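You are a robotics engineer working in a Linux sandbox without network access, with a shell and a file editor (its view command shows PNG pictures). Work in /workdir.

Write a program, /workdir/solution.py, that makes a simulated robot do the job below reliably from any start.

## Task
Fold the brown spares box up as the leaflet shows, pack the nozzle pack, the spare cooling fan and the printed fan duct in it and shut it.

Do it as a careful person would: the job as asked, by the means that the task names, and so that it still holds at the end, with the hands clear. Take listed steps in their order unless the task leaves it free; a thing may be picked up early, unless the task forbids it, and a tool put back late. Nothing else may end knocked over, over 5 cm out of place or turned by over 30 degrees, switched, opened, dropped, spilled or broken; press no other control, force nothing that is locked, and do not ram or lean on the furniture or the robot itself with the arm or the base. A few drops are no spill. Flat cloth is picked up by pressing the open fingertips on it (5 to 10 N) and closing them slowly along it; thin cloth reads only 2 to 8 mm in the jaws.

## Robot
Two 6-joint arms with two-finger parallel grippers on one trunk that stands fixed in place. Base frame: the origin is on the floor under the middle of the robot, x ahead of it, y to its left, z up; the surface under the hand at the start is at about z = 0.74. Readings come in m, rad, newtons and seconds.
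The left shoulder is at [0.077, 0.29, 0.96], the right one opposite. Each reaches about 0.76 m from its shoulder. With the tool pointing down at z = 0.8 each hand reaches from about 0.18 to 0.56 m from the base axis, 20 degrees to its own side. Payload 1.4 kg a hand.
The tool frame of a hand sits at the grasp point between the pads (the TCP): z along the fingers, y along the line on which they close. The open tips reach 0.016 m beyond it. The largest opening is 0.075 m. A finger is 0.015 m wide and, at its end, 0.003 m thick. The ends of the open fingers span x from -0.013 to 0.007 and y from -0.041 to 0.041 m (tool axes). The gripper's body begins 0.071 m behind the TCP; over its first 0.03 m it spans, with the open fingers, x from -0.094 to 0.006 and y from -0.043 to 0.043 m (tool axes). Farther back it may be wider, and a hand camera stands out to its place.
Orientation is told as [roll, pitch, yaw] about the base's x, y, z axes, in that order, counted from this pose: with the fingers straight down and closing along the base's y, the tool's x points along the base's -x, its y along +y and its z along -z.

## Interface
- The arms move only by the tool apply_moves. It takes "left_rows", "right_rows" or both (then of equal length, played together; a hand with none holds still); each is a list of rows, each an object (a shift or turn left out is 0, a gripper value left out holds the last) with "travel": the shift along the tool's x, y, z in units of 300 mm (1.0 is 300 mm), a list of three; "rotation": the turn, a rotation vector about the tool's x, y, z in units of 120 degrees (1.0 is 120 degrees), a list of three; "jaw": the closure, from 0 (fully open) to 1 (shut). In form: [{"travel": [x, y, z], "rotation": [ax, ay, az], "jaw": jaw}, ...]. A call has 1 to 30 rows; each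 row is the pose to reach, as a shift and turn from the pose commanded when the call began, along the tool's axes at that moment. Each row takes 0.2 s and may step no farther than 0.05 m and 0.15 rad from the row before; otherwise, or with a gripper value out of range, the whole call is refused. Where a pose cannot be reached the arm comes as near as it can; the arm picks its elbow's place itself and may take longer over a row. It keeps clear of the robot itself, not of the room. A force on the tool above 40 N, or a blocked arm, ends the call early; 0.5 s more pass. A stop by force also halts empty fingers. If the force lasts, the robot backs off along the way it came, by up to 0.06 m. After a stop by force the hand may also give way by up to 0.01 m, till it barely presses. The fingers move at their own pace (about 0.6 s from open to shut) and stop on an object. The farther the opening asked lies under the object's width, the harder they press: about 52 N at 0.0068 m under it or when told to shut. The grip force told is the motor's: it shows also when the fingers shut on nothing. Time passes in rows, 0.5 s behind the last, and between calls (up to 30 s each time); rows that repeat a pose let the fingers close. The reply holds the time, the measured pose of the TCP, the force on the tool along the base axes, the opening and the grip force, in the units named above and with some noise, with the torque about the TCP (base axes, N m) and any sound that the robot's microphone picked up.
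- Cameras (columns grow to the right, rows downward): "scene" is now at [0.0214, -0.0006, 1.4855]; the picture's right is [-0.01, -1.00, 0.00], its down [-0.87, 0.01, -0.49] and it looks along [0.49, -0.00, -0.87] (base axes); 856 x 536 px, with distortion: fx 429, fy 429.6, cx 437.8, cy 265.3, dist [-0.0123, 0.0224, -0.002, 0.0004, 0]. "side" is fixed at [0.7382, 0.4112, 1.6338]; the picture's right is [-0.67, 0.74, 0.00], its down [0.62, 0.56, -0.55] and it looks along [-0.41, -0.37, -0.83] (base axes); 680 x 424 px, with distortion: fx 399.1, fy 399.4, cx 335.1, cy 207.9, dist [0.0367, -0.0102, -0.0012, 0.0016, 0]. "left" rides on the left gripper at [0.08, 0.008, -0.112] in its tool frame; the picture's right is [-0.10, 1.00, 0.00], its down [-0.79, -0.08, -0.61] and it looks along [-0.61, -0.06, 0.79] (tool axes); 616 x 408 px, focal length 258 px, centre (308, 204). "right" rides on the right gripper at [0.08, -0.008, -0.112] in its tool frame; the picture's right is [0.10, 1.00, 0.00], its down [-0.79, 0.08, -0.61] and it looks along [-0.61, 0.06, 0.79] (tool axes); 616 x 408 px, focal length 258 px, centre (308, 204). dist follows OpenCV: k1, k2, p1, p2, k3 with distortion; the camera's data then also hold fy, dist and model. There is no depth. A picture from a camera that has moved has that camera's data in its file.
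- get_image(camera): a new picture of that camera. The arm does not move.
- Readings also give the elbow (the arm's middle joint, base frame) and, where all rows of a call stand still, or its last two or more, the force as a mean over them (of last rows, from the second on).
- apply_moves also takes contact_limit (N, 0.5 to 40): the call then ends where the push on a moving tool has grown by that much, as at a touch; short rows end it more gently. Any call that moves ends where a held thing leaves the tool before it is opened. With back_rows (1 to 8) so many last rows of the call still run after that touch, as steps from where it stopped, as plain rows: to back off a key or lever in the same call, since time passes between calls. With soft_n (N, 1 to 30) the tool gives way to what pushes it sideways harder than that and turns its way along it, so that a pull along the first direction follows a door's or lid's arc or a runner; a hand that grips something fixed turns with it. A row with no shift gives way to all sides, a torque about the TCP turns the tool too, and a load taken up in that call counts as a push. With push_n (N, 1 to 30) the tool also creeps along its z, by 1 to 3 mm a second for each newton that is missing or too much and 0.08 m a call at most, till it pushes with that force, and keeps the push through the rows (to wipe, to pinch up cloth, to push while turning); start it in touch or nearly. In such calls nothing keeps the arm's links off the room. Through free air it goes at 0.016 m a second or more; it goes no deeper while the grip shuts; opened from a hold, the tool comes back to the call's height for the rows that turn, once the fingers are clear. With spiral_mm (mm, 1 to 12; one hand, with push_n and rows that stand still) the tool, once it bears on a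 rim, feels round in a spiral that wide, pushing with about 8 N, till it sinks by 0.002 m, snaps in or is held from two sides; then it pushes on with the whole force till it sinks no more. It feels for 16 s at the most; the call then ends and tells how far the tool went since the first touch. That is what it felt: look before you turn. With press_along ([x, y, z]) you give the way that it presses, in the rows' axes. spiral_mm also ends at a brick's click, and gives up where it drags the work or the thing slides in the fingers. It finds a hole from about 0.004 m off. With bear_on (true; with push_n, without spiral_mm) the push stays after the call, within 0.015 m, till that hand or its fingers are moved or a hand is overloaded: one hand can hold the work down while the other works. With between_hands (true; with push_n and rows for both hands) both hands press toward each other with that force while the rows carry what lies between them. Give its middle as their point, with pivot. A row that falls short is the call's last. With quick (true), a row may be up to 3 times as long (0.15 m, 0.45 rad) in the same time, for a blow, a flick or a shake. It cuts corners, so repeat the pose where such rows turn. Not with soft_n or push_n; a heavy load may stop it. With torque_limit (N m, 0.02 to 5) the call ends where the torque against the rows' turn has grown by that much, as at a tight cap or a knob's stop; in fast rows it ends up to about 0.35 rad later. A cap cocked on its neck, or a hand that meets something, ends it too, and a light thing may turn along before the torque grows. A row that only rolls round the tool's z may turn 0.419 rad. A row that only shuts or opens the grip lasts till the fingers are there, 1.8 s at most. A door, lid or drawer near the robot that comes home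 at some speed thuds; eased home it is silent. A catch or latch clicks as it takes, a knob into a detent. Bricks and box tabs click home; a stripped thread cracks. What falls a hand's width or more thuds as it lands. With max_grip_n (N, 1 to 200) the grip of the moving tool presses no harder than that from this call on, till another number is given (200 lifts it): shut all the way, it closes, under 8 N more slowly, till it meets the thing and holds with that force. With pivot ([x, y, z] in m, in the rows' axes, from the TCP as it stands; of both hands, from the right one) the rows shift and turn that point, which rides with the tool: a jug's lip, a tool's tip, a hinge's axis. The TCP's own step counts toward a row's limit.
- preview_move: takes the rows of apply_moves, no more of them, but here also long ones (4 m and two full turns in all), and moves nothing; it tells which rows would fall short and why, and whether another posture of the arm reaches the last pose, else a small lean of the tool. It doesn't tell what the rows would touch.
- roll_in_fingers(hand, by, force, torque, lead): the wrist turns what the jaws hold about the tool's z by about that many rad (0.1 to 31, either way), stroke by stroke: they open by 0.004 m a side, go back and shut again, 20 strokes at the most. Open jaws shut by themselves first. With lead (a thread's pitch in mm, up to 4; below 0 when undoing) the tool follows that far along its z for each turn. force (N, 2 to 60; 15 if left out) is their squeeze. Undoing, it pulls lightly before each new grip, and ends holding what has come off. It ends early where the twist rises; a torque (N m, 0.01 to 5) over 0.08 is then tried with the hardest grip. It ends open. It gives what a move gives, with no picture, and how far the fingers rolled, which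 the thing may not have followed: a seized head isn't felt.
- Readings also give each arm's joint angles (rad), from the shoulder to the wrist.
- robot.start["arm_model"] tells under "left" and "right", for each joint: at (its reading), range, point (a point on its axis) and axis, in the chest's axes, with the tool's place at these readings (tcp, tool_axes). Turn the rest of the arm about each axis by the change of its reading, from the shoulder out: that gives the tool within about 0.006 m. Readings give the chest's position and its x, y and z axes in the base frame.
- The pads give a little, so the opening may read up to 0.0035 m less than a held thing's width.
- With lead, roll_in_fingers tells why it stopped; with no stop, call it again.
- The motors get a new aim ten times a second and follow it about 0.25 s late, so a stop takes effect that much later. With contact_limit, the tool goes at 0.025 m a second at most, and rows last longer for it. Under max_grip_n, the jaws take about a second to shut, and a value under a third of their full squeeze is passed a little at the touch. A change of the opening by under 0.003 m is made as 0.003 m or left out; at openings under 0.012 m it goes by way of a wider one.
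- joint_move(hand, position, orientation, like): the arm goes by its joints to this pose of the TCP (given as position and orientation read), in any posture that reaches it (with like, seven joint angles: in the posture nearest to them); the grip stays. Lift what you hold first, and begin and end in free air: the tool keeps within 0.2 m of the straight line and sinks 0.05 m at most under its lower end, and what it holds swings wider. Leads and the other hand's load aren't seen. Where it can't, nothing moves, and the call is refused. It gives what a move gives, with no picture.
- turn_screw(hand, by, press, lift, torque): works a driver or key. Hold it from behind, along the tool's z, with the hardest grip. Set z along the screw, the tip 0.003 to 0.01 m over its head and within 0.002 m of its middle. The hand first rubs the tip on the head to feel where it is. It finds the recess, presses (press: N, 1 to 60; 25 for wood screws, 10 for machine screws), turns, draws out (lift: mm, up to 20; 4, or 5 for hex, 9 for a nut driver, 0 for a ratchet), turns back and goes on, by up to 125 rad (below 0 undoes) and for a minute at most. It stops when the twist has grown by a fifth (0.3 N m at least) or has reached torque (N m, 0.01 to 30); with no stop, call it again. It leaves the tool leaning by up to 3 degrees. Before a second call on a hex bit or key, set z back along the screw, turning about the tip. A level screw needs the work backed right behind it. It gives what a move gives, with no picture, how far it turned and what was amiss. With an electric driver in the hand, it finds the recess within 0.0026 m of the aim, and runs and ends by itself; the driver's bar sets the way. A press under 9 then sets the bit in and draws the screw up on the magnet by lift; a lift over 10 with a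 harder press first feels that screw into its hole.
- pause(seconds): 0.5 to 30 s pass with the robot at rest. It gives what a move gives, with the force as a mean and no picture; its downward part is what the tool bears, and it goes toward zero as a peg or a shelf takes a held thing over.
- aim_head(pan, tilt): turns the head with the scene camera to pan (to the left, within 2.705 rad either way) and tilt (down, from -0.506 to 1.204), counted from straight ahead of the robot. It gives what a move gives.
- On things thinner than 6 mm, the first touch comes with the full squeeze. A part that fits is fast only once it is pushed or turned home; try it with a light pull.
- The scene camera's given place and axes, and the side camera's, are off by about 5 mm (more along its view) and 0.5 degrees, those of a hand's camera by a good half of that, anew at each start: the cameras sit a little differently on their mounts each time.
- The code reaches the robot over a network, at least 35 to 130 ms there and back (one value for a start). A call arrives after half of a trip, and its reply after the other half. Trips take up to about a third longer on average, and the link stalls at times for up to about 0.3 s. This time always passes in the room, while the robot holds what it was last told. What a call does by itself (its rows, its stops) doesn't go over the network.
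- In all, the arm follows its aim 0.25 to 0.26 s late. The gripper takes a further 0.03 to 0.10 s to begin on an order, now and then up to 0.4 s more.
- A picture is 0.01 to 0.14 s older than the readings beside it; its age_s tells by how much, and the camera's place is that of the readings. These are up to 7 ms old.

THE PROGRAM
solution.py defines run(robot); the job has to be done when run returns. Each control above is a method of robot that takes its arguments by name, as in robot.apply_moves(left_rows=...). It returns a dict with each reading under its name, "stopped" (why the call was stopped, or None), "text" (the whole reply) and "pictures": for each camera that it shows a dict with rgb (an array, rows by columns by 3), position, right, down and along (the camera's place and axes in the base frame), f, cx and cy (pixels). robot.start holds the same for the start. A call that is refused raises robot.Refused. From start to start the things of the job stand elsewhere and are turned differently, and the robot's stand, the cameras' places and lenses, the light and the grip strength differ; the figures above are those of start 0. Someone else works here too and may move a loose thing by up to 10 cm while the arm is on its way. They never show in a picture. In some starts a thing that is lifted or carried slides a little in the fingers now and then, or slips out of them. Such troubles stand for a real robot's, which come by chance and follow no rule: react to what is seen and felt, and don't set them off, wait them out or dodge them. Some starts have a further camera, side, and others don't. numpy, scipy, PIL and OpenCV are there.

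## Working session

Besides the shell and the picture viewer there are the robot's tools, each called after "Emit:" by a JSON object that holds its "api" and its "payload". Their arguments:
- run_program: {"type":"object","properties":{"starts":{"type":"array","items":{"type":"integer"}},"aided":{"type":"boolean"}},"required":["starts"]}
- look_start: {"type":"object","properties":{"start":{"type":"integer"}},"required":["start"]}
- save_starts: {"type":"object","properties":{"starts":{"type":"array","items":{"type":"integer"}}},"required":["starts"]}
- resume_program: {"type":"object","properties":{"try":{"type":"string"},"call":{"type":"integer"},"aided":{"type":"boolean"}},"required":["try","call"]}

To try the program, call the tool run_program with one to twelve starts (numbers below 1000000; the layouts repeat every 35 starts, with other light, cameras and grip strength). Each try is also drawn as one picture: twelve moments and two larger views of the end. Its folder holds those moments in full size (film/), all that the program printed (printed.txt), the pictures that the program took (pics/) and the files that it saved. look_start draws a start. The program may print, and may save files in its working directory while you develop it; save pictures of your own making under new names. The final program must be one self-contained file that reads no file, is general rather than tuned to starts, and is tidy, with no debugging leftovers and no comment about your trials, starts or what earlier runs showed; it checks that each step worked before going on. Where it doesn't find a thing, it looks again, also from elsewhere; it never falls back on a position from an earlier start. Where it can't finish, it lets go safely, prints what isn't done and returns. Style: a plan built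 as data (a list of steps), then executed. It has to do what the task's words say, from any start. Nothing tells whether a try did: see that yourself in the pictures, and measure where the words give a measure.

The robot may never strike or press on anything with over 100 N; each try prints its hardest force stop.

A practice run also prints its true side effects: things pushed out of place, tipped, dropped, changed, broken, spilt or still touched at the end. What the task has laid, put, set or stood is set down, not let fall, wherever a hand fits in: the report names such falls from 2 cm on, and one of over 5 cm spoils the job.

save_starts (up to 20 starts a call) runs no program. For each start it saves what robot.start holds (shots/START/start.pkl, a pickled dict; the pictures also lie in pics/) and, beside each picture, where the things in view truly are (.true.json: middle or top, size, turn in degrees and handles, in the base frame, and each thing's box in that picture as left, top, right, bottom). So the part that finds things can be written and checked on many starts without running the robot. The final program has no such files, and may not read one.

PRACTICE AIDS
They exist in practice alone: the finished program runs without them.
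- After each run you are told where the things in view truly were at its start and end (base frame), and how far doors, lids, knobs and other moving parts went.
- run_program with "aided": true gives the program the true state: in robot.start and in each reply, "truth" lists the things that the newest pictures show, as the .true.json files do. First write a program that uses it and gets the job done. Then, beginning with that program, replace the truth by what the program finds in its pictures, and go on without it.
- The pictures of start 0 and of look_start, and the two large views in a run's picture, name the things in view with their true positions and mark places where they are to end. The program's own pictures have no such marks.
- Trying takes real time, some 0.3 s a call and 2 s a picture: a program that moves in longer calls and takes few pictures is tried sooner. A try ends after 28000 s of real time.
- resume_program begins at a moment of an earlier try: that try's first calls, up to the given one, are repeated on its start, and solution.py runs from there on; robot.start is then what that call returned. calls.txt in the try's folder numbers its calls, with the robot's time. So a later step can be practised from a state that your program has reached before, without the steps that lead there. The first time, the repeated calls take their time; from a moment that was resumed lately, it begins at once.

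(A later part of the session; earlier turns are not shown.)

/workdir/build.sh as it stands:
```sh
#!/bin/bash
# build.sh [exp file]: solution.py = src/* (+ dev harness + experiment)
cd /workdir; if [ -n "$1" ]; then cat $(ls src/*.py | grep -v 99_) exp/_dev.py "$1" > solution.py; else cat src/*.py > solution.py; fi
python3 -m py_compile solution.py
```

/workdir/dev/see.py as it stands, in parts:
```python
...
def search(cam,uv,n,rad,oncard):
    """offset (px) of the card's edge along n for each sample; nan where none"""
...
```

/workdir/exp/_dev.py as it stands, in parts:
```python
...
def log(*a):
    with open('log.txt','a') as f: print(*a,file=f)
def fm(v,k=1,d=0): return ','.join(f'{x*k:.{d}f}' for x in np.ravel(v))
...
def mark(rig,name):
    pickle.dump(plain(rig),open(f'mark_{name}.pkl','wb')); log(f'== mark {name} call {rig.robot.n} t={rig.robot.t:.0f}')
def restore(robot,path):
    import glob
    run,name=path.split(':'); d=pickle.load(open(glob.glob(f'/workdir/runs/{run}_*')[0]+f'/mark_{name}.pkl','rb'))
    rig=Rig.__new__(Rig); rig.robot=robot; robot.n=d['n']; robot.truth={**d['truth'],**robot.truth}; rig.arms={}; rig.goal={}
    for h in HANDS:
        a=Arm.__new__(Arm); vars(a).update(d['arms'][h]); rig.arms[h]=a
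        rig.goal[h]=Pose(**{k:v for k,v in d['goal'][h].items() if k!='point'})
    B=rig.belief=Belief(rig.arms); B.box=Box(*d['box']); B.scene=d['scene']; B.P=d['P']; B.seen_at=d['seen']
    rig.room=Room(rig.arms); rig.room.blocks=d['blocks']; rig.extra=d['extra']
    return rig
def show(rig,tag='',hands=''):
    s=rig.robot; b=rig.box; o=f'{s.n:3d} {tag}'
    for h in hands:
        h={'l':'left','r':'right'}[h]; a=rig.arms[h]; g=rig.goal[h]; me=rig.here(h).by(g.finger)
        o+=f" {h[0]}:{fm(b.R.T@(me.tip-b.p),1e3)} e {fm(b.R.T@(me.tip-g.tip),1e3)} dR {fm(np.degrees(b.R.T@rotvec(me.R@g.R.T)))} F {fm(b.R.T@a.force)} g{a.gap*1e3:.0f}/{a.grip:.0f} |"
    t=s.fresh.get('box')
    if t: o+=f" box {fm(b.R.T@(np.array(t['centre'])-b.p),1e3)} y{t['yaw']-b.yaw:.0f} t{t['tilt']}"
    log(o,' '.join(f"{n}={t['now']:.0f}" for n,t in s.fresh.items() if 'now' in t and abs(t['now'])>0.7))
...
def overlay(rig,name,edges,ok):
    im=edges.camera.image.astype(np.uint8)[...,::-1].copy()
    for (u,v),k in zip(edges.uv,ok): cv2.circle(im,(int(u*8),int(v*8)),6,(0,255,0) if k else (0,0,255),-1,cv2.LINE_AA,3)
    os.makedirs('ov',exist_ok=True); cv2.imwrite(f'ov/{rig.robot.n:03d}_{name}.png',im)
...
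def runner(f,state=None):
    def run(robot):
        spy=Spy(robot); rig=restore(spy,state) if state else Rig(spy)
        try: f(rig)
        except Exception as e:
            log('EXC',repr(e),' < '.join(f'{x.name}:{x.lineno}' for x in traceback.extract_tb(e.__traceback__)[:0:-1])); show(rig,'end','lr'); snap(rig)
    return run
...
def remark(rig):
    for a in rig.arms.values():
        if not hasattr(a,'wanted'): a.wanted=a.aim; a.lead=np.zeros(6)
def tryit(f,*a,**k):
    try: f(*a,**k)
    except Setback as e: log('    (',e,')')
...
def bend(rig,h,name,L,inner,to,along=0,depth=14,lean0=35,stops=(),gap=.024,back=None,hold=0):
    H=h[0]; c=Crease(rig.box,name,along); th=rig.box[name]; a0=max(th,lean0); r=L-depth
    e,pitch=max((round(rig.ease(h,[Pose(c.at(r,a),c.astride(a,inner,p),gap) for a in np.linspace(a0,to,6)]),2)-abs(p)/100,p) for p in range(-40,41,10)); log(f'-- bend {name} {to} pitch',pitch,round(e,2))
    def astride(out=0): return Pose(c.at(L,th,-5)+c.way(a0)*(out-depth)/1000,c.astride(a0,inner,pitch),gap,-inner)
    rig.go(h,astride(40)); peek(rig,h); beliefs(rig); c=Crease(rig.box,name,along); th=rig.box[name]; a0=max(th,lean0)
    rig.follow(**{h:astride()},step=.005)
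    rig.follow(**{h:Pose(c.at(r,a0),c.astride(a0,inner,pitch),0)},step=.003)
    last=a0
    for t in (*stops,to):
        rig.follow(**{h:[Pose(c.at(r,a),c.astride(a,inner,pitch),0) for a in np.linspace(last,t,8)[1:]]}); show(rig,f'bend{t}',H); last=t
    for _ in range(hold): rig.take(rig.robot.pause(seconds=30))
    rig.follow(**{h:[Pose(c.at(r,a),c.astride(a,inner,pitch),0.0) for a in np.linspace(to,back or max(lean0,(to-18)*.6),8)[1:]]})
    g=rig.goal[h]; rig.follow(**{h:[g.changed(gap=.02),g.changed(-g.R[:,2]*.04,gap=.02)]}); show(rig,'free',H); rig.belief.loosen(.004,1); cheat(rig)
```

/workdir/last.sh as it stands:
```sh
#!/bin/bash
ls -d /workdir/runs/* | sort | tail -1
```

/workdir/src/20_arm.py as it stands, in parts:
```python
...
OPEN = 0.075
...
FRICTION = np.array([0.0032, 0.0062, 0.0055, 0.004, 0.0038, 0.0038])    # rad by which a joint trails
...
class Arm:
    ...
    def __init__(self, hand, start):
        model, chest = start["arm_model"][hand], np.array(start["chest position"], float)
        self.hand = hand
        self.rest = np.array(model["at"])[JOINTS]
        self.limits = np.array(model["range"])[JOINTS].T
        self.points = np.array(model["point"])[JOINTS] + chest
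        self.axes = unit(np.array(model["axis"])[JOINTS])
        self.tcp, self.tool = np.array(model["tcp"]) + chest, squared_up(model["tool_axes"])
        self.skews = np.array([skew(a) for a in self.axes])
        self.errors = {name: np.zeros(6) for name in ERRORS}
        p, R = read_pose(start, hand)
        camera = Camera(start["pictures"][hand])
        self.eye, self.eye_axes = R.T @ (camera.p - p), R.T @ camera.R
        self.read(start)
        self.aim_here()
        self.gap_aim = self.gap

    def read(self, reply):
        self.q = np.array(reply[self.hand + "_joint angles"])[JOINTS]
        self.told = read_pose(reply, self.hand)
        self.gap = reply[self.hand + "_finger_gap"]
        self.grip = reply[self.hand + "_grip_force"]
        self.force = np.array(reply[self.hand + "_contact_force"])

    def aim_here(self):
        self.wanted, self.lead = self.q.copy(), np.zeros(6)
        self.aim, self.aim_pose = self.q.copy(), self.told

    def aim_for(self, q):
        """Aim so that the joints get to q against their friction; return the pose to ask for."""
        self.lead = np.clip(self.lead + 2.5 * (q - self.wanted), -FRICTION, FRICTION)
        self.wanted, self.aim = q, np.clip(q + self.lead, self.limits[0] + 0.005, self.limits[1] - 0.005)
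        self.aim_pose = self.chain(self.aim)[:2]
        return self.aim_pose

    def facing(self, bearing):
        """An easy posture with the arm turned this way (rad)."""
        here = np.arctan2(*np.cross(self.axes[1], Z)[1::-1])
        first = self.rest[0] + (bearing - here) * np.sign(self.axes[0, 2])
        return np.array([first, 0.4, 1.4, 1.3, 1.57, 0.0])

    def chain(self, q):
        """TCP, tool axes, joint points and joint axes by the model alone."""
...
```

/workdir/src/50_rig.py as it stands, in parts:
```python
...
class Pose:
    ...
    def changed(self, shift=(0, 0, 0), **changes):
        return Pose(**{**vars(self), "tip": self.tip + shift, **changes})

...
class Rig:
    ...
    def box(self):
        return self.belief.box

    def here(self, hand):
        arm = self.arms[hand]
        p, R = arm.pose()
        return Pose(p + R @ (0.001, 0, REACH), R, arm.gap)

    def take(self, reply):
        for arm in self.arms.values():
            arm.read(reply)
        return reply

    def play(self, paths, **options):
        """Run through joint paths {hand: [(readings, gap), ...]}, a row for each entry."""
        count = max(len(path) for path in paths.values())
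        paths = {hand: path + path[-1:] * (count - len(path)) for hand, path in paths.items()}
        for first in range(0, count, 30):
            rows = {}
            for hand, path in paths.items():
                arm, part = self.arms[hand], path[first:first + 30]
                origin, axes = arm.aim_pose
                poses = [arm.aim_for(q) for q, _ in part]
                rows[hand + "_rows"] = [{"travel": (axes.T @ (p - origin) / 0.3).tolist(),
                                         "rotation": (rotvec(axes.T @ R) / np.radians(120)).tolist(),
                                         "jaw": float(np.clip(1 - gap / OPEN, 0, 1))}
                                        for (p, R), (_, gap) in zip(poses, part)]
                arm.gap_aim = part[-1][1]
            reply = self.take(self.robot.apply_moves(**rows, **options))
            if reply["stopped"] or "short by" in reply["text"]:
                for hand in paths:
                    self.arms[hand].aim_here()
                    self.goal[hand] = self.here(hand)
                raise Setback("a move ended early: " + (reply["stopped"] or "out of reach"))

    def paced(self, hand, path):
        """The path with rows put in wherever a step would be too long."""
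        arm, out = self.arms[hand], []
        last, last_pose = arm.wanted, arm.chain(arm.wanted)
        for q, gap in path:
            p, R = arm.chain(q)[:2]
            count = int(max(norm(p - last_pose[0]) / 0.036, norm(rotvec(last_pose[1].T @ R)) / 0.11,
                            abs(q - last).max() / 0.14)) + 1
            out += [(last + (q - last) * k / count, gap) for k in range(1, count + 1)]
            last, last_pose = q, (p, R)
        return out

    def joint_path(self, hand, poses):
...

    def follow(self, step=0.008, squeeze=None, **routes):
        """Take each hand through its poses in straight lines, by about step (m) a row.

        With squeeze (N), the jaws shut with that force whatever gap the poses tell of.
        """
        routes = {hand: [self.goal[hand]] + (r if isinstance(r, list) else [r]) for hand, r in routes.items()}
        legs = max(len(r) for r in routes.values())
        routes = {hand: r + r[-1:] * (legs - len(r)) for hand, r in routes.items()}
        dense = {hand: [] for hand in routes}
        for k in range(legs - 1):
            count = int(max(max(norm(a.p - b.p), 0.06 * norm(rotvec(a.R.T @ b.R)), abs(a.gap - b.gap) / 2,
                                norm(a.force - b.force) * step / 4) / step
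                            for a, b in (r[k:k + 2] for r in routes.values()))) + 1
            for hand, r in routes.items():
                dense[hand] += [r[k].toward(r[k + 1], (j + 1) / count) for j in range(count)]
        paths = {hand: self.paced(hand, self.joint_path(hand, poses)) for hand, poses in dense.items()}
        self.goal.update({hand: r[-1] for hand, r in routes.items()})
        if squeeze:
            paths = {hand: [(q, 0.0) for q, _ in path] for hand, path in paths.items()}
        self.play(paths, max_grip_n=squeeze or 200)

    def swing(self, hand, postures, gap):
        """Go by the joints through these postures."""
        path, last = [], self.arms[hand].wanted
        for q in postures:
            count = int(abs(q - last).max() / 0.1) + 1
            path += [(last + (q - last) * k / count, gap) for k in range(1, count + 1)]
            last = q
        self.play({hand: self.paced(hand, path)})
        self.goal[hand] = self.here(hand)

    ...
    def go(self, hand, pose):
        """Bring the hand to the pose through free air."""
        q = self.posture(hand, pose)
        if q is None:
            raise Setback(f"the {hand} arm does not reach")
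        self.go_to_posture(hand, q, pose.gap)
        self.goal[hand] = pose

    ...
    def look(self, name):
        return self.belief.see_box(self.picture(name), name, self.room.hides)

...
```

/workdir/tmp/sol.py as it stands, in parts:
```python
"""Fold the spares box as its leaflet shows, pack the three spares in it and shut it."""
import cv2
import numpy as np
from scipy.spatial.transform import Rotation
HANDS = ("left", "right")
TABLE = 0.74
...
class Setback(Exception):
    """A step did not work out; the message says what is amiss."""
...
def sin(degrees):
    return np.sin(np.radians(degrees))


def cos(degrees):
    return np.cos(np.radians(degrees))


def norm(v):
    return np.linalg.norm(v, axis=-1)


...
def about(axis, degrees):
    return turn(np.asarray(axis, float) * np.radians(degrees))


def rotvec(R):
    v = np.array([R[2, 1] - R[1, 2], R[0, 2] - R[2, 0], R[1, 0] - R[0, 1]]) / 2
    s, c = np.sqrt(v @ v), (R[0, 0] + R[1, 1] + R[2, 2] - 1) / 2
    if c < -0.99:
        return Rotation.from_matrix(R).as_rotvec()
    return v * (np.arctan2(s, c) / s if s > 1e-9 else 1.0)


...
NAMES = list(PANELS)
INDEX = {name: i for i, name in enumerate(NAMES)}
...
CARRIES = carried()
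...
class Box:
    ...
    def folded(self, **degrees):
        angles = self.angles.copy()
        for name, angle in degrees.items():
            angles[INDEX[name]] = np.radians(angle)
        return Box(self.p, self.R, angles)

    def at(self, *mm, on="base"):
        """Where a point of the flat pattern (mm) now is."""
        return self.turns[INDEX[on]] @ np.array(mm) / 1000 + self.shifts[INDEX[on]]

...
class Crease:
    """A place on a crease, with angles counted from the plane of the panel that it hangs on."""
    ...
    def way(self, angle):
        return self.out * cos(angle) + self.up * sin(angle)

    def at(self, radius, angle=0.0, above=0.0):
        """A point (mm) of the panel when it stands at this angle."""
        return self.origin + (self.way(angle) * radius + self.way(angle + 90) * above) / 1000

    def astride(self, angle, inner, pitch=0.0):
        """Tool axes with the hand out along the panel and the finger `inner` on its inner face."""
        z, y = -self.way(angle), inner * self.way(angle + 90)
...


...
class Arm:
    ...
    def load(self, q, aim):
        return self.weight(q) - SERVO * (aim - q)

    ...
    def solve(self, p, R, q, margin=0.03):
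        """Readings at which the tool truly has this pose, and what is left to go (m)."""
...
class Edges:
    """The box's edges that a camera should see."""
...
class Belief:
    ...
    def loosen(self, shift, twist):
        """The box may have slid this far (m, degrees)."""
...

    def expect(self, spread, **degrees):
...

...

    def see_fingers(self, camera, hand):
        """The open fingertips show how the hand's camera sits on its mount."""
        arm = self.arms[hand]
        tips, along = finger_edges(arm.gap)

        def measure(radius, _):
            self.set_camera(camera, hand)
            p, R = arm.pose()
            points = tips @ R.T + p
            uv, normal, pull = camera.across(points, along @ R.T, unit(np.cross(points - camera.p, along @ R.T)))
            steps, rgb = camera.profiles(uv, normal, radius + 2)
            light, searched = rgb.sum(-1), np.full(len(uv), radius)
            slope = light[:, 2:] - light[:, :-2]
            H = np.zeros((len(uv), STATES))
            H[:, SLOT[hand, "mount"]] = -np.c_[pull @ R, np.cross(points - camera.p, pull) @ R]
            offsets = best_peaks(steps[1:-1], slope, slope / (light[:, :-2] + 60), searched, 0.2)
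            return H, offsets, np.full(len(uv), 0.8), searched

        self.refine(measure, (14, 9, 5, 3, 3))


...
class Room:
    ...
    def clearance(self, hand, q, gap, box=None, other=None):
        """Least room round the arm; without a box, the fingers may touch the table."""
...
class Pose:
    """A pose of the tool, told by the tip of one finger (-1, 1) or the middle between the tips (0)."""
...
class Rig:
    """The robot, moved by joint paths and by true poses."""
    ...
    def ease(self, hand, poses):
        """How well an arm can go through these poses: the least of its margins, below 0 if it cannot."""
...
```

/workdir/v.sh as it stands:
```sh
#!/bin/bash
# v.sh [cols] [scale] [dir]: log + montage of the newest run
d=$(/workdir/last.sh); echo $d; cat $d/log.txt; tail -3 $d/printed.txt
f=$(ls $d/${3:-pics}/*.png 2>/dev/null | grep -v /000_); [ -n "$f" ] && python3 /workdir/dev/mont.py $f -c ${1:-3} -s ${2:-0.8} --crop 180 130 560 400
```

```bash
cd /workdir && ./v.sh 3 0.7 ov | grep -v -e look -e belief
```

```text
/workdir/runs/026_start0
-- bend flap 90 pitch -20 0.25
 39 bend90 l:1,244,28 e 1,-2,2 dR -1,-0,0 F 3,3,-0 g2/52 | box 3,-2,1 y-0 t0 flap=89
 44 free l:-14,282,53 e 0,-1,1 dR -0,0,0 F 1,-1,-1 g20/0 | box 1,-0,1 y-0 t0 flap=52
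-- bend flap 150 pitch -10 0.37
 49 bend150 l:3,224,15 e 3,-0,2 dR 0,-1,0 F -1,1,2 g2/52 | box 4,3,1 y0 t0 flap=150
 51 free l:-7,258,63 e 0,0,-1 dR 0,0,0 F -0,-1,-1 g20/0 | box 1,1,1 y-1 t0 flap=77
-- bend flap 55 pitch -20 0.6
 56 bend55 l:-2,262,22 e -2,1,1 dR 0,0,0 F -2,-3,1 g2/52 | box 2,1,1 y-0 t0 flap=55
 58 free l:-15,271,59 e -2,1,0 dR 0,0,-0 F 1,0,-1 g20/0 | box 3,1,1 y-0 t0 flap=68
-- bend flap 35 pitch -30 0.23
 63 bend35 l:-0,269,15 e -0,2,0 dR 0,0,-0 F 1,2,-0 g2/52 | box 0,1,1 y-0 t0 flap=35
 65 free l:-21,285,46 e -1,2,-1 dR 0,0,0 F 2,2,-2 g20/0 | box 0,1,1 y1 t0 flap=59
-- bend flap 90 pitch -20 0.62
 70 bend90 l:0,247,28 e 0,1,2 dR -0,-0,0 F 2,2,1 g2/52 | box 0,1,1 y-1 t0 flap=90
 72 free l:-14,267,60 e -0,-1,0 dR 0,0,0 F -1,-1,-1 g20/0 | box -1,1,1 y-1 t0 flap=70
-- bend flap 115 pitch -10 0.7
 77 bend115 l:1,235,25 e 1,-0,2 dR -0,-0,0 F 0,-0,4 g2/52 | box 1,1,1 y-0 t0 flap=115
 79 free l:-8,271,61 e -1,2,-0 dR 0,-0,0 F -2,-2,-1 g20/0 | box 1,1,1 y-0 t0 flap=70
```

```bash
cd /workdir && python3 - <<'E'
s=open('exp/_dev.py').read()
s=s.replace("for _ in range(hold): rig.take(rig.robot.pause(seconds=30))","""while hold>0: rig.take(rig.robot.pause(seconds=min(30,hold))); hold-=30""")
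s=s.replace("[g.changed(gap=.02),g.changed(-g.R[:,2]*.04,gap=.02)]","[g.changed(gap=.04),g.changed(-g.R[:,2]*.04,gap=.04)]")
open('exp/_dev.py','w').write(s)
E
cat > exp/e1.py <<'E'
def main(rig):
    for hold in (5,10,20,60,150,300):
        bend(rig,'left','flap',39.8,-1,90,hold=hold,back=72)
    bend(rig,'left','flap',39.8,-1,145,hold=0,back=105)
    bend(rig,'left','flap',39.8,-1,145,hold=15,back=105)
    bend(rig,'left','flap',39.8,-1,145,hold=45,back=105)
run=runner(main,'025:up')
E
./build.sh exp/e1.py
```

```text
(no output)
```

Emit:
{"api": "resume_program", "payload": {"try": "025_start0", "call": 33, "aided": true}}

```text
start 0: the program ran to its end; ended at 816 s after 87 calls; force stops 0; side effects: none; picture: runs/027_start0/film.png
truly, at the start (base frame, m): brown spares box middle [0.389, 0.134, 0.741], turned -5.0 degrees; nozzle pack middle [0.34, -0.228, 0.758], turned 111.0 degrees; brown spares box inside top [0.389, 0.136, 0.743], turned -5.0 degrees; spare cooling fan middle [0.499, -0.167, 0.759], turned 111.0 degrees; printed fan duct middle [0.42, -0.198, 0.759], turned 111.0 degrees; spares order board middle [0.424, -0.196, 0.744], turned 111.0 degrees; brown spares box left side middle [0.278, 0.144, 0.741], turned to -0.0 degrees (shut 90.0, open 0.0); brown spares box left front ear middle [0.27, 0.049, 0.741], turned to -0.0 degrees (shut 90.0, open 0.0); brown spares box left back ear middle [0.286, 0.237, 0.741], turned to 0.0 degrees (shut 90.0, open 0.0); brown spares box front wall middle [0.381, 0.041, 0.741], turned to -0.0 degrees (shut 90.0, open 0.0); brown spares box back wall middle [0.397, 0.228, 0.741], turned to -0.0 degrees (shut 90.0, open 0.0); brown spares box inner wall middle [0.376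, -0.014, 0.741], turned to 0.0 degrees (shut 90.0, open 0.0); brown spares box wall top middle [0.379, 0.013, 0.741], turned to -0.0 degrees (shut 90.0, open 0.0); brown spares box left lid wing middle [0.305, 0.327, 0.741], turned to 0.0 degrees (shut 90.0, open 0.0); brown spares box right side middle [0.5, 0.125, 0.741], turned to -0.0 degrees (shut 90.0, open 0.0); brown spares box lid middle [0.404, 0.316, 0.741], turned to -0.0 degrees (shut 90.0, open 0.0)
truly, at the end (base frame, m): brown spares box middle [0.38, 0.095, 0.742], turned -7.0 degrees; nozzle pack middle [0.34, -0.228, 0.758], turned 111.0 degrees; brown spares box inside top [0.38, 0.097, 0.743], turned -7.0 degrees; spare cooling fan middle [0.499, -0.167, 0.759], turned 111.0 degrees; printed fan duct middle [0.42, -0.198, 0.759], turned 111.0 degrees; brown spares box lid flap middle [0.41, 0.341, 0.762], turned to 86.3 degrees (shut 90.0, open 0.0); brown spares box lid middle [0.402, 0.276, 0.741], turned to 0.0 degrees (shut 90.0, open 0.0); brown spares box right lid wing middle [0.502, 0.267, 0.742], turned to 0.2 degrees (shut 90.0, open 0.0); brown spares box left lid wing middle [0.303, 0.291, 0.742], turned to 0.2 degrees (shut 90.0, open 0.0); brown spares box back wall middle [0.391, 0.188, 0.742], turned to -0.0 degrees (shut 90.0, open 0.0); brown spares box right back ear middle [0.502, 0.174, 0.742], turned to 0.0 degrees (shut 90.0, open 0.0); brown spares box left back ear middle [0.281, 0.201, 0.742], turned to 0.0 degrees (shut 90.0, open 0.0); brown spares box right side middle [0.49, 0.082, 0.742], turned to 0.2 degrees (shut 90.0, open 0.0); brown spares box left side middle [0.27, 0.109, 0.742], turned to 0.2 degrees (shut 90.0, open 0.0); box leaflet middle [0.668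, 0.182, 0.873], turned -81.0 degrees; brown spares box front wall middle [0.369, 0.002, 0.742], turned to 0.0 degrees (shut 90.0, open 0.0)
truly, parts that move: brown spares box left side turns from 90 (shut) to 0 (open) degrees: -0 at the start, -0 to 0.2 on the way, 0.2 at the end; brown spares box left front ear turns from 90 (shut) to 0 (open) degrees: -0 at the start, -0 to -0 on the way, -0 at the end; brown spares box left back ear turns from 90 (shut) to 0 (open) degrees: 0 at the start, 0 to 0.1 on the way, 0 at the end; brown spares box front wall turns from 90 (shut) to 0 (open) degrees: -0 at the start, -0 to -0 on the way, 0 at the end; brown spares box back wall turns from 90 (shut) to 0 (open) degrees: -0 at the start, -0.2 to -0 on the way, -0 at the end; brown spares box inner wall turns from 90 (shut) to 0 (open) degrees: 0 at the start, 0 to 0 on the way, 0 at the end; brown spares box wall top turns from 90 (shut) to 0 (open) degrees: -0 at the start, -0 to -0 on the way, -0 at the end; brown spares box left lid wing turns from 90 (shut) to 0 (open) degrees: 0 at the start, 0 to 0.3 on the way, 0.2 at the end
```

```bash
cd /workdir && ./v.sh 3 0.7 ov | grep -e free -e EXC -e 'bend[0-9]' | sed 's/l:.*t0//' | tr '\n' ' '
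```

```text
 39 bend90  flap=89  42 free  flap=50  47 bend90  flap=89  50 free  flap=52  55 bend90  flap=89  58 free  flap=52  63 bend90  flap=90  67 free  flap=52  72 bend90  flap=89  79 free  flap=52  84 bend90  flap=89  96 free  flap=52 101 bend145  flap=145 103 free  flap=74 108 bend145  flap=145 111 free  flap=86 116 bend145  flap=145 120 free  flap=86 
```

```bash
cd /workdir
cp solution.py tmp/sol.py; cat > tmp/map.py <<'E'
import sys,pickle; sys.path.insert(0,'/workdir/tmp')
from sol import *
class R: start=pickle.load(open('shots/0/start.pkl','rb')); truth={}
rig=Rig(R)
print('crease axis at beta from radial; phi=90 vertical, >90 = wrist away from robot. range of phi (best pitch, for each end separately); with pitch 0 in ()')
for rho in (.22,.28,.34,.42,.50,.58,.66):
    row=f'{rho:.2f} '
    for beta in (0,30,45,60,90):
        az=-20; rad=about(Z,az)@X; ax=about(Z,az+beta)@X; out=-(about(Z,az+beta-90)@X)
        c=Crease.__new__(Crease); c.axis=ax;c.out=out;c.up=Z;c.origin=np.array([.06,.3,TABLE])+rho*rad
        def ok(a,ps): return any(rig.ease('left',[Pose(c.at(30,a),c.astride(a,i,p),.02)])>.06 for i in(1,-1) for p in ps)
        A=[a for a in range(20,161,10) if ok(a,(0,-20,20,-40,40))]; B=[a for a in range(20,161,10) if ok(a,(0,))]
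        f=lambda A: f'{min(A):3d}-{max(A):3d}' if A else '   -   '
        row+=f' b{beta}: {f(A)}({f(B)})'
    print(row)
E
time python3 tmp/map.py
```

```text
crease axis at beta from radial; phi=90 vertical, >90 = wrist away from robot. range of phi (best pitch, for each end separately); with pitch 0 in ()
0.22  b0:  30-150( 30-120) b30:  30-150( 30-150) b45:  30-150( 70-140) b60:  50-140( 70-140) b90:  50-130( 70-130)
0.28  b0:  30-150( 30-150) b30:  30-150( 30-140) b45:  30-150( 30-130) b60:  30-140( 30-130) b90:  40-120( 60-120)
0.34  b0:  30-150( 30-150) b30:  30-150( 30-130) b45:  30-140( 30-130) b60:  30-130( 30-120) b90:  30-120( 40-120)
0.42  b0:  30-150( 40-140) b30:  30-150( 30-110) b45:  30-130( 30-100) b60:  30-130( 30-110) b90:  30-100( 30-100)
0.50  b0:  30-150(   -   ) b30:  30-130( 30- 80) b45:  30-120( 30- 80) b60:  30-110( 30-100) b90:  30- 90( 30- 90)
0.58  b0:  30-150(   -   ) b30:  30-110( 30- 30) b45:  30-100( 30- 60) b60:  30- 90( 30- 70) b90:  30- 80( 30- 80)
0.66  b0:  70-110(   -   ) b30:  30- 80(   -   ) b45:  30- 70(   -   ) b60:  30- 70( 30- 50) b90:  30- 60( 30- 60)
real	0m17.173s
user	0m17.186s
sys	0m0.056s
```

```bash
cd /workdir && python3 - <<'E'
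s=open('src/50_rig.py').read()
a=s.index('    def play(self'); b=s.index('    def paced(self')
s=s[:a]+'''    def play(self, paths, carrying=False, **options):
        """Run through joint paths {hand: [(readings, gap), ...]}, a row for each entry."""
        while any(paths.values()):
            paths = {hand: self.paced(hand, path) for hand, path in paths.items()}
            count = max(len(path) for path in paths.values())
            paths = {hand: path + path[-1:] * (count - len(path)) for hand, path in paths.items()}
            rows = {hand + "_rows": self.arms[hand].rows(path[:30]) for hand, path in paths.items()}
            reply = self.take(self.robot.apply_moves(**rows, **options))
            done, why = 30, reply["stopped"] or ("out of reach" if "short by" in reply["text"] else None)
            if why:
                for hand in paths:
                    self.arms[hand].aim_here()
                row = re.search(r"row (\\d+).*left the tool", why)
                if carrying or not row:
                    self.goal.update({hand: self.here(hand) for hand in paths})
                    raise Setback("a move ended early: " + why)
                done = min(int(row[1]), count - 1)
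            paths = {hand: path[done:] for hand, path in paths.items()}

'''+s[b:]
s=s.replace("paths = {hand: self.paced(hand, self.joint_path(hand, poses)) for","paths = {hand: self.joint_path(hand, poses) for")
s=s.replace("self.play({hand: self.paced(hand, path)})","self.play({hand: path})")
s=s.replace('''    def follow(self, step=0.008, squeeze=None, **routes):
        """Take each hand through its poses in straight lines, by about step (m) a row.

        With squeeze (N), the jaws shut with that force whatever gap the poses tell of.
        """''','''    def follow(self, step=0.008, squeeze=200, bite=0.0, carrying=False, **routes):
        """Take each hand through its poses in straight lines, by about step (m) a row.

        The jaws aim bite (m) under the poses' gap, and press with squeeze (N) at most.
        """''')
s=s.replace('''        if squeeze:
            paths = {hand: [(q, 0.0) for q, _ in path] for hand, path in paths.items()}
        self.play(paths, max_grip_n=squeeze or 200)
''','''        self.play({hand: [(q, gap - bite) for q, gap in path] for hand, path in paths.items()},
                  carrying, max_grip_n=squeeze)

    def wait(self, seconds):
        self.take(self.robot.pause(seconds=seconds))
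''')
open('src/50_rig.py','w').write(s)
s=open('src/20_arm.py').read()
a=s.index('    def aim_for(self'); b=s.index('    def facing(')
s=s[:a]+'''    def rows(self, path):
        """Rows that take the joints along the path, each aimed ahead by what its friction holds back."""
        (origin, axes), rows = self.aim_pose, []
        for q, gap in path:
            self.lead = np.clip(self.lead + 2.5 * (q - self.wanted), -FRICTION, FRICTION)
            self.wanted, self.aim = q, np.clip(q + self.lead, self.limits[0] + 0.005, self.limits[1] - 0.005)
            p, R = self.aim_pose = self.chain(self.aim)[:2]
            rows.append({"travel": (axes.T @ (p - origin) / 0.3).tolist(),
                         "rotation": (rotvec(axes.T @ R) / np.radians(120)).tolist(),
                         "jaw": float(np.clip(1 - gap / OPEN, 0, 1))})
        return rows

'''+s[b:]
s=s.replace("        self.gap_aim = self.gap\n","")
open('src/20_arm.py','w').write(s)
s=open('src/00_head.py').read()
s=s.replace('import cv2\n','import re\n\nimport cv2\n')
open('src/00_head.py','w').write(s)
s=open('src/40_belief.py').read()
s=s.replace('''    def see_fingers(''','''    def scan(self, camera, name, angles, hidden):
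        """Of these angles of a crease, the one that the picture bears out best."""
        scores = []
        for angle in angles:
            edges = Edges(camera, self.box.folded(**{name: angle}), hidden)
            own = CARRIES[INDEX[name], edges.panel]
            offsets = edges.offsets(np.full(len(own), 5))[own] if own.any() else np.zeros(0)
            scores.append((np.nan_to_num(np.exp(-(offsets / 3) ** 2)) - 0.3).sum())
        return angles[int(np.argmax(scores))]

    def see_fingers(''')
open('src/40_belief.py','w').write(s)
s=open('exp/_dev.py').read()
s=s[:s.index('def tryit(')]
s+='''def trace(tag,rig,hands=''):
    show(rig,tag,''.join(h[0] for h in ([hands] if hands in HANDS else hands)))
_look=Rig.look
def _peek(rig,name):
    if name in HANDS: a=rig.box.R.T@(rig.here(name).tip-rig.box.p)
    e,ok=_look(rig,name); overlay(rig,name,e,ok)
    d=fm(rig.box.R.T@(rig.here(name).tip-rig.box.p)-a,1e3,1) if name in HANDS else ''
    T=rig.robot.fresh
    log(f'    look {rig.robot.n} {name} {ok.sum()}/{len(ok)} {d}',' '.join(f"{n}={rig.box[n]:.0f}/{T[n]['now']:.0f}" for n in NAMES[1:] if n in T and abs(rig.box[n]-T[n]['now'])>2))
    return e,ok
Rig.look=_peek
def peek(rig,name): return rig.look(name)
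'''
open('exp/_dev.py','w').write(s)
E
cat > src/60_fold.py <<'E'
# ---------------------------------------------------------------- folding

SETTING = 10          # seconds for which a crease is held bent


def rest_angle(peak):
    """Where a crease springs back to after it was held at this angle."""
    return max(0.0, 0.61 * peak - 2.3)


def peak_for(rest):
    return (rest + 2.3) / 0.61


def pinch_course(length, start, inset, most_lean, peak):
    """Panel angle, lean of the hand and gap (degrees, mm) while a panel is pinched up.

    One fingertip presses on the card inset mm inside the crease. The other finger takes the panel's edge, and
    the hand leans over so that the edge need not slide on it until the panel is steep enough to do so.
    """
    def edge(angle):
        return np.array([inset + length * cos(angle) + 1.4 * sin(angle), length * sin(angle) - 1.4 * cos(angle) - 1.4])

    course, height = [], max(edge(start)[1], 0)
    for angle in np.arange(start, peak + 2, 2.0):
        corner = edge(angle)
        lean = np.degrees(np.arctan2(corner[1], corner[0]) - np.arcsin(min(1, height / norm(corner))))
        if lean > most_lean and angle - most_lean < 42:
            break
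        lean = min(max([lean] + [row[1] for row in course[-1:]]), most_lean)
        closing = np.array([cos(lean), sin(lean)])
        if corner @ closing < 4:
            break
        across = (inset * sin(angle) + 1.4 + 1.4 * cos(angle)) / sin(angle - lean) if angle > 90 + lean else np.inf
        course.append((angle, lean, across if angle > 90 + lean else corner @ closing))
    return course


class Folder(Rig):
    """Folds single creases."""

    def plan_pinch(self, hand, name, length, start, inset, peak, places, leans):
        """The way of pinching that gets the panel farthest: place along the crease, finger, lean and pitch."""
        ways = []
        for along, inner, pitch in product(places, (1, -1), (0, -15, -30)):
            crease = Crease(self.box, name, along)
            for lean in leans:
                course = pinch_course(length, start, inset, lean, peak)
                poses = [self.pinch_pose(crease, inset, inner, pitch, row) for row in (course[0], course[-1])]
                ease = self.ease(hand, poses)
                if ease > 0.06:
                    ways.append((min(course[-1][0], peak) + 20 * min(ease, 0.3) - abs(pitch) / 2 - abs(along) / 20,
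                                 along, inner, pitch, lean))
                    break
        if not ways:
            raise Setback(f"the {hand} arm does not reach the {name}")
        return max(ways)[1:]

    @staticmethod
    def pinch_pose(crease, inset, inner, pitch, row, press=0.0, share=0.0):
        _, lean, gap = row
        force = -press * crease.up
        return Pose(crease.at(-inset, 0, 1.4), crease.astride(90 + lean, inner, pitch), min(gap / 1000, OPEN), inner,
                    force, np.cross(crease.way(lean) * share * gap / 1000, force))

    def pinch(self, hand, name, length, peak, places=(0,), leans=(60, 50, 40, 35, 30, 25, 20), start=None, most_inset=45):
        """One stroke that bends a panel up from card that lies on the table; returns the angle reached."""
        start = max(0.0, self.box[name] if start is None else start)
        inset = 3.0 if start < 9 else min(most_inset, 70 - length * cos(start))
        along, inner, pitch, lean = self.plan_pinch(hand, name, length, start, inset, peak, places, leans)
        course = pinch_course(length, start, inset, lean, peak)
        log('  pinch',name,f'start {start:.0f} inset {inset:.0f}',along,inner,pitch,lean,np.round(course[-1]))
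        wide = (*course[0][:2], course[0][2] + 9)

        def pose(row, *load):
            return self.pinch_pose(crease, inset, inner, pitch, row, *load)

        crease = Crease(self.box, name, along)
        over = crease.up * (length * sin(start) + 22) / 1000
        self.go(hand, pose(wide).changed(over))
        self.look(hand)
        crease = Crease(self.box, name, along)
        flat = 0.2 * (start < 9)
        self.follow(0.005, **{hand: [pose(wide).changed(over), pose(wide).changed(0.003 * crease.up),
                                     pose(wide).changed(-0.001 * crease.up), pose(wide, 22, 1.5 * flat)]})
        self.follow(0.002, 10, 0.006, **{hand: [pose(course[0], 22, flat)] * 3})
        trace('bite',self,hand)
        self.follow(0.006, 10, 0.005, **{hand: [pose(row, 22) for row in course[2:-1:3] + course[-1:]]})
        trace('bent',self,hand)
        self.wait(SETTING)
        rest = rest_angle(course[-1][0])
        loose = (rest, 0.4 * lean, min(74, inset + max(length * cos(rest), 0) + 14))
        self.follow(**{hand: [pose((0, lean, course[-1][2] + 6), 15), pose(loose, 12), pose(loose),
                              pose(loose).changed(crease.up * (length + 15) / 1000)]})
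        trace('off',self,hand)
        self.belief.loosen(0.006, 2)
        return course[-1][0]

    def raise_panel(self, hand, name, length, rest, **options):
        for _ in range(6):
            peak = self.pinch(hand, name, length, peak_for(rest), **options)
            self.belief.expect(8, **{name: max(self.box[name], rest_angle(peak))})
            self.look(hand)
            if self.box[name] > rest - 5:
                return
        raise Setback(f"the {name} does not stay up")


E
sed -i 's/^import re$/import re\nfrom itertools import product/' src/00_head.py
cat > exp/e1.py <<'E'
def main(rig):
    remark(rig)
    rig.raise_panel('left','sideL',49.2,89); mark(rig,'L')
    rig.raise_panel('left','sideR',49.2,89); mark(rig,'R')
run=runner(main,'021:cal')
E
sed -i 's/rig=Rig.__new__(Rig)/rig=TOP.__new__(TOP)/; s/else Rig(spy)/else TOP(spy)/' exp/_dev.py; echo "TOP=Folder" >> exp/_dev.py
./build.sh exp/e1.py; cp solution.py tmp/sol.py; python3 - <<'E'
import sys,pickle,time; sys.path.insert(0,'/workdir/tmp')
from sol import *
class R: start=pickle.load(open('shots/0/start.pkl','rb')); truth={}
rig=restore(R,'021:cal'); remark(rig)
for n in ('sideL','sideR'):
  for st in (0,18,34,60):
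    t=time.time(); inset=3 if st<9 else min(45,70-49.2*cos(st)); w=rig.plan_pinch('left',n,49.2,st,inset,150,(0,),(60,50,40,35,30,25,20)); print(n,st,round(inset),w,np.round(pinch_course(49.2,st,inset,w[3],150)[-1]),round(time.time()-t,2))
E
```

```text
sideL 0 3 (0, -1, 0, 50) [54. 49. 50.] 0.07
sideL 18 23 (0, 1, 0, 40) [76. 39. 57.] 0.09
sideL 34 29 (0, -1, 0, 40) [150.  40.  16.] 0.09
sideL 60 45 (0, 1, 0, 60) [150.   9.  36.] 0.06Traceback (most recent call last):
  File "<stdin>", line 7, in <module>
  File "/workdir/tmp/sol.py", line 1000, in plan_pinch
    raise Setback(f"the {hand} arm does not reach the {name}")
sol.Setback: the left arm does not reach the sideR
```

```bash
cd /workdir && python3 - <<'E'
import sys,pickle,time; sys.path.insert(0,'/workdir/tmp')
from sol import *
class R: start=pickle.load(open('shots/0/start.pkl','rb')); truth={}
rig=restore(R,'021:cal'); remark(rig); a=rig.arms['left']
for along in (0,30,55):
  c=Crease(rig.box,'sideR',along)
  for inner in (1,-1):
    for row in ((0,-3,52),(0,0,52),(0,10,50),(0,40,50)):
        P=rig.pinch_pose(c,3,inner,0,row); q,s=a.solve(P.p,P.R,a.facing(-.4)); print(along,inner,row,np.round(np.degrees(q)),round(s,4),round(rig.room.clearance('left',q,.05),3))
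E
```

```text
0 1 (0, -3, 52) [ 17.  56.  74.  51.  90. 100.] 0.0 -0.02
0 1 (0, 0, 52) [ 17.  53.  79.  46.  90. 100.] 0.0 -0.011
0 1 (0, 10, 50) [ 18.  44.  96.  28.  93. 101.] 0.0 0.023
0 1 (0, 40, 50) [ 22.  34. 132. -27. 101. 101.] 0.0 0.061
0 -1 (0, -3, 52) [ 27.  62.  61.  58.  89. -70.] 0.0 -0.008
0 -1 (0, 0, 52) [ 28.  59.  67.  52.  90. -69.] 0.0 0.001
0 -1 (0, 10, 50) [ 29.  50.  85.  34.  94. -68.] 0.0 0.036
0 -1 (0, 40, 50) [ 35.  38. 122. -18. 109. -68.] 0.0 0.061
30 1 (0, -3, 52) [13. 54. 76. 50. 90. 96.] 0.0 -0.024
30 1 (0, 0, 52) [13. 52. 82. 45. 90. 96.] 0.0 -0.014
30 1 (0, 10, 50) [14. 43. 98. 27. 92. 97.] 0.0 0.02
30 1 (0, 40, 50) [ 17.  33. 134. -29.  98.  97.] 0.0 0.062
30 -1 (0, -3, 52) [ 24.  59.  67.  55.  89. -73.] 0.0 -0.012
30 -1 (0, 0, 52) [ 24.  56.  72.  49.  90. -73.] 0.0 -0.003
30 -1 (0, 10, 50) [ 26.  47.  90.  32.  94. -71.] 0.0 0.031
30 -1 (0, 40, 50) [ 31.  36. 126. -21. 107. -71.] 0.0 0.061
55 1 (0, -3, 52) [10. 54. 77. 50. 90. 93.] 0.0 -0.026
55 1 (0, 0, 52) [10. 51. 83. 44. 90. 93.] 0.0 -0.017
55 1 (0, 10, 50) [11. 42. 99. 27. 91. 94.] 0.0 0.017
55 1 (0, 40, 50) [ 12.  32. 135. -30.  95.  93.] 0.0 0.062
55 -1 (0, -3, 52) [ 21.  58.  70.  53.  89. -76.] 0.0 -0.016
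55 -1 (0, 0, 52) [ 21.  54.  76.  48.  90. -76.] 0.0 -0.006
55 -1 (0, 10, 50) [ 23.  46.  93.  30.  93. -75.] 0.0 0.028
55 -1 (0, 40, 50) [ 27.  35. 129. -24. 104. -74.] 0.0 0.061
```

```bash
cd /workdir && wc -l src/*.py exp/*.py
```

```text
   71 src/00_head.py
  156 src/10_box.py
  139 src/20_arm.py
  125 src/30_vision.py
  162 src/40_belief.py
   97 src/45_room.py
  194 src/50_rig.py
  108 src/60_fold.py
  101 exp/_dev.py
    8 exp/e0.py
    5 exp/e1.py
 1166 total
```

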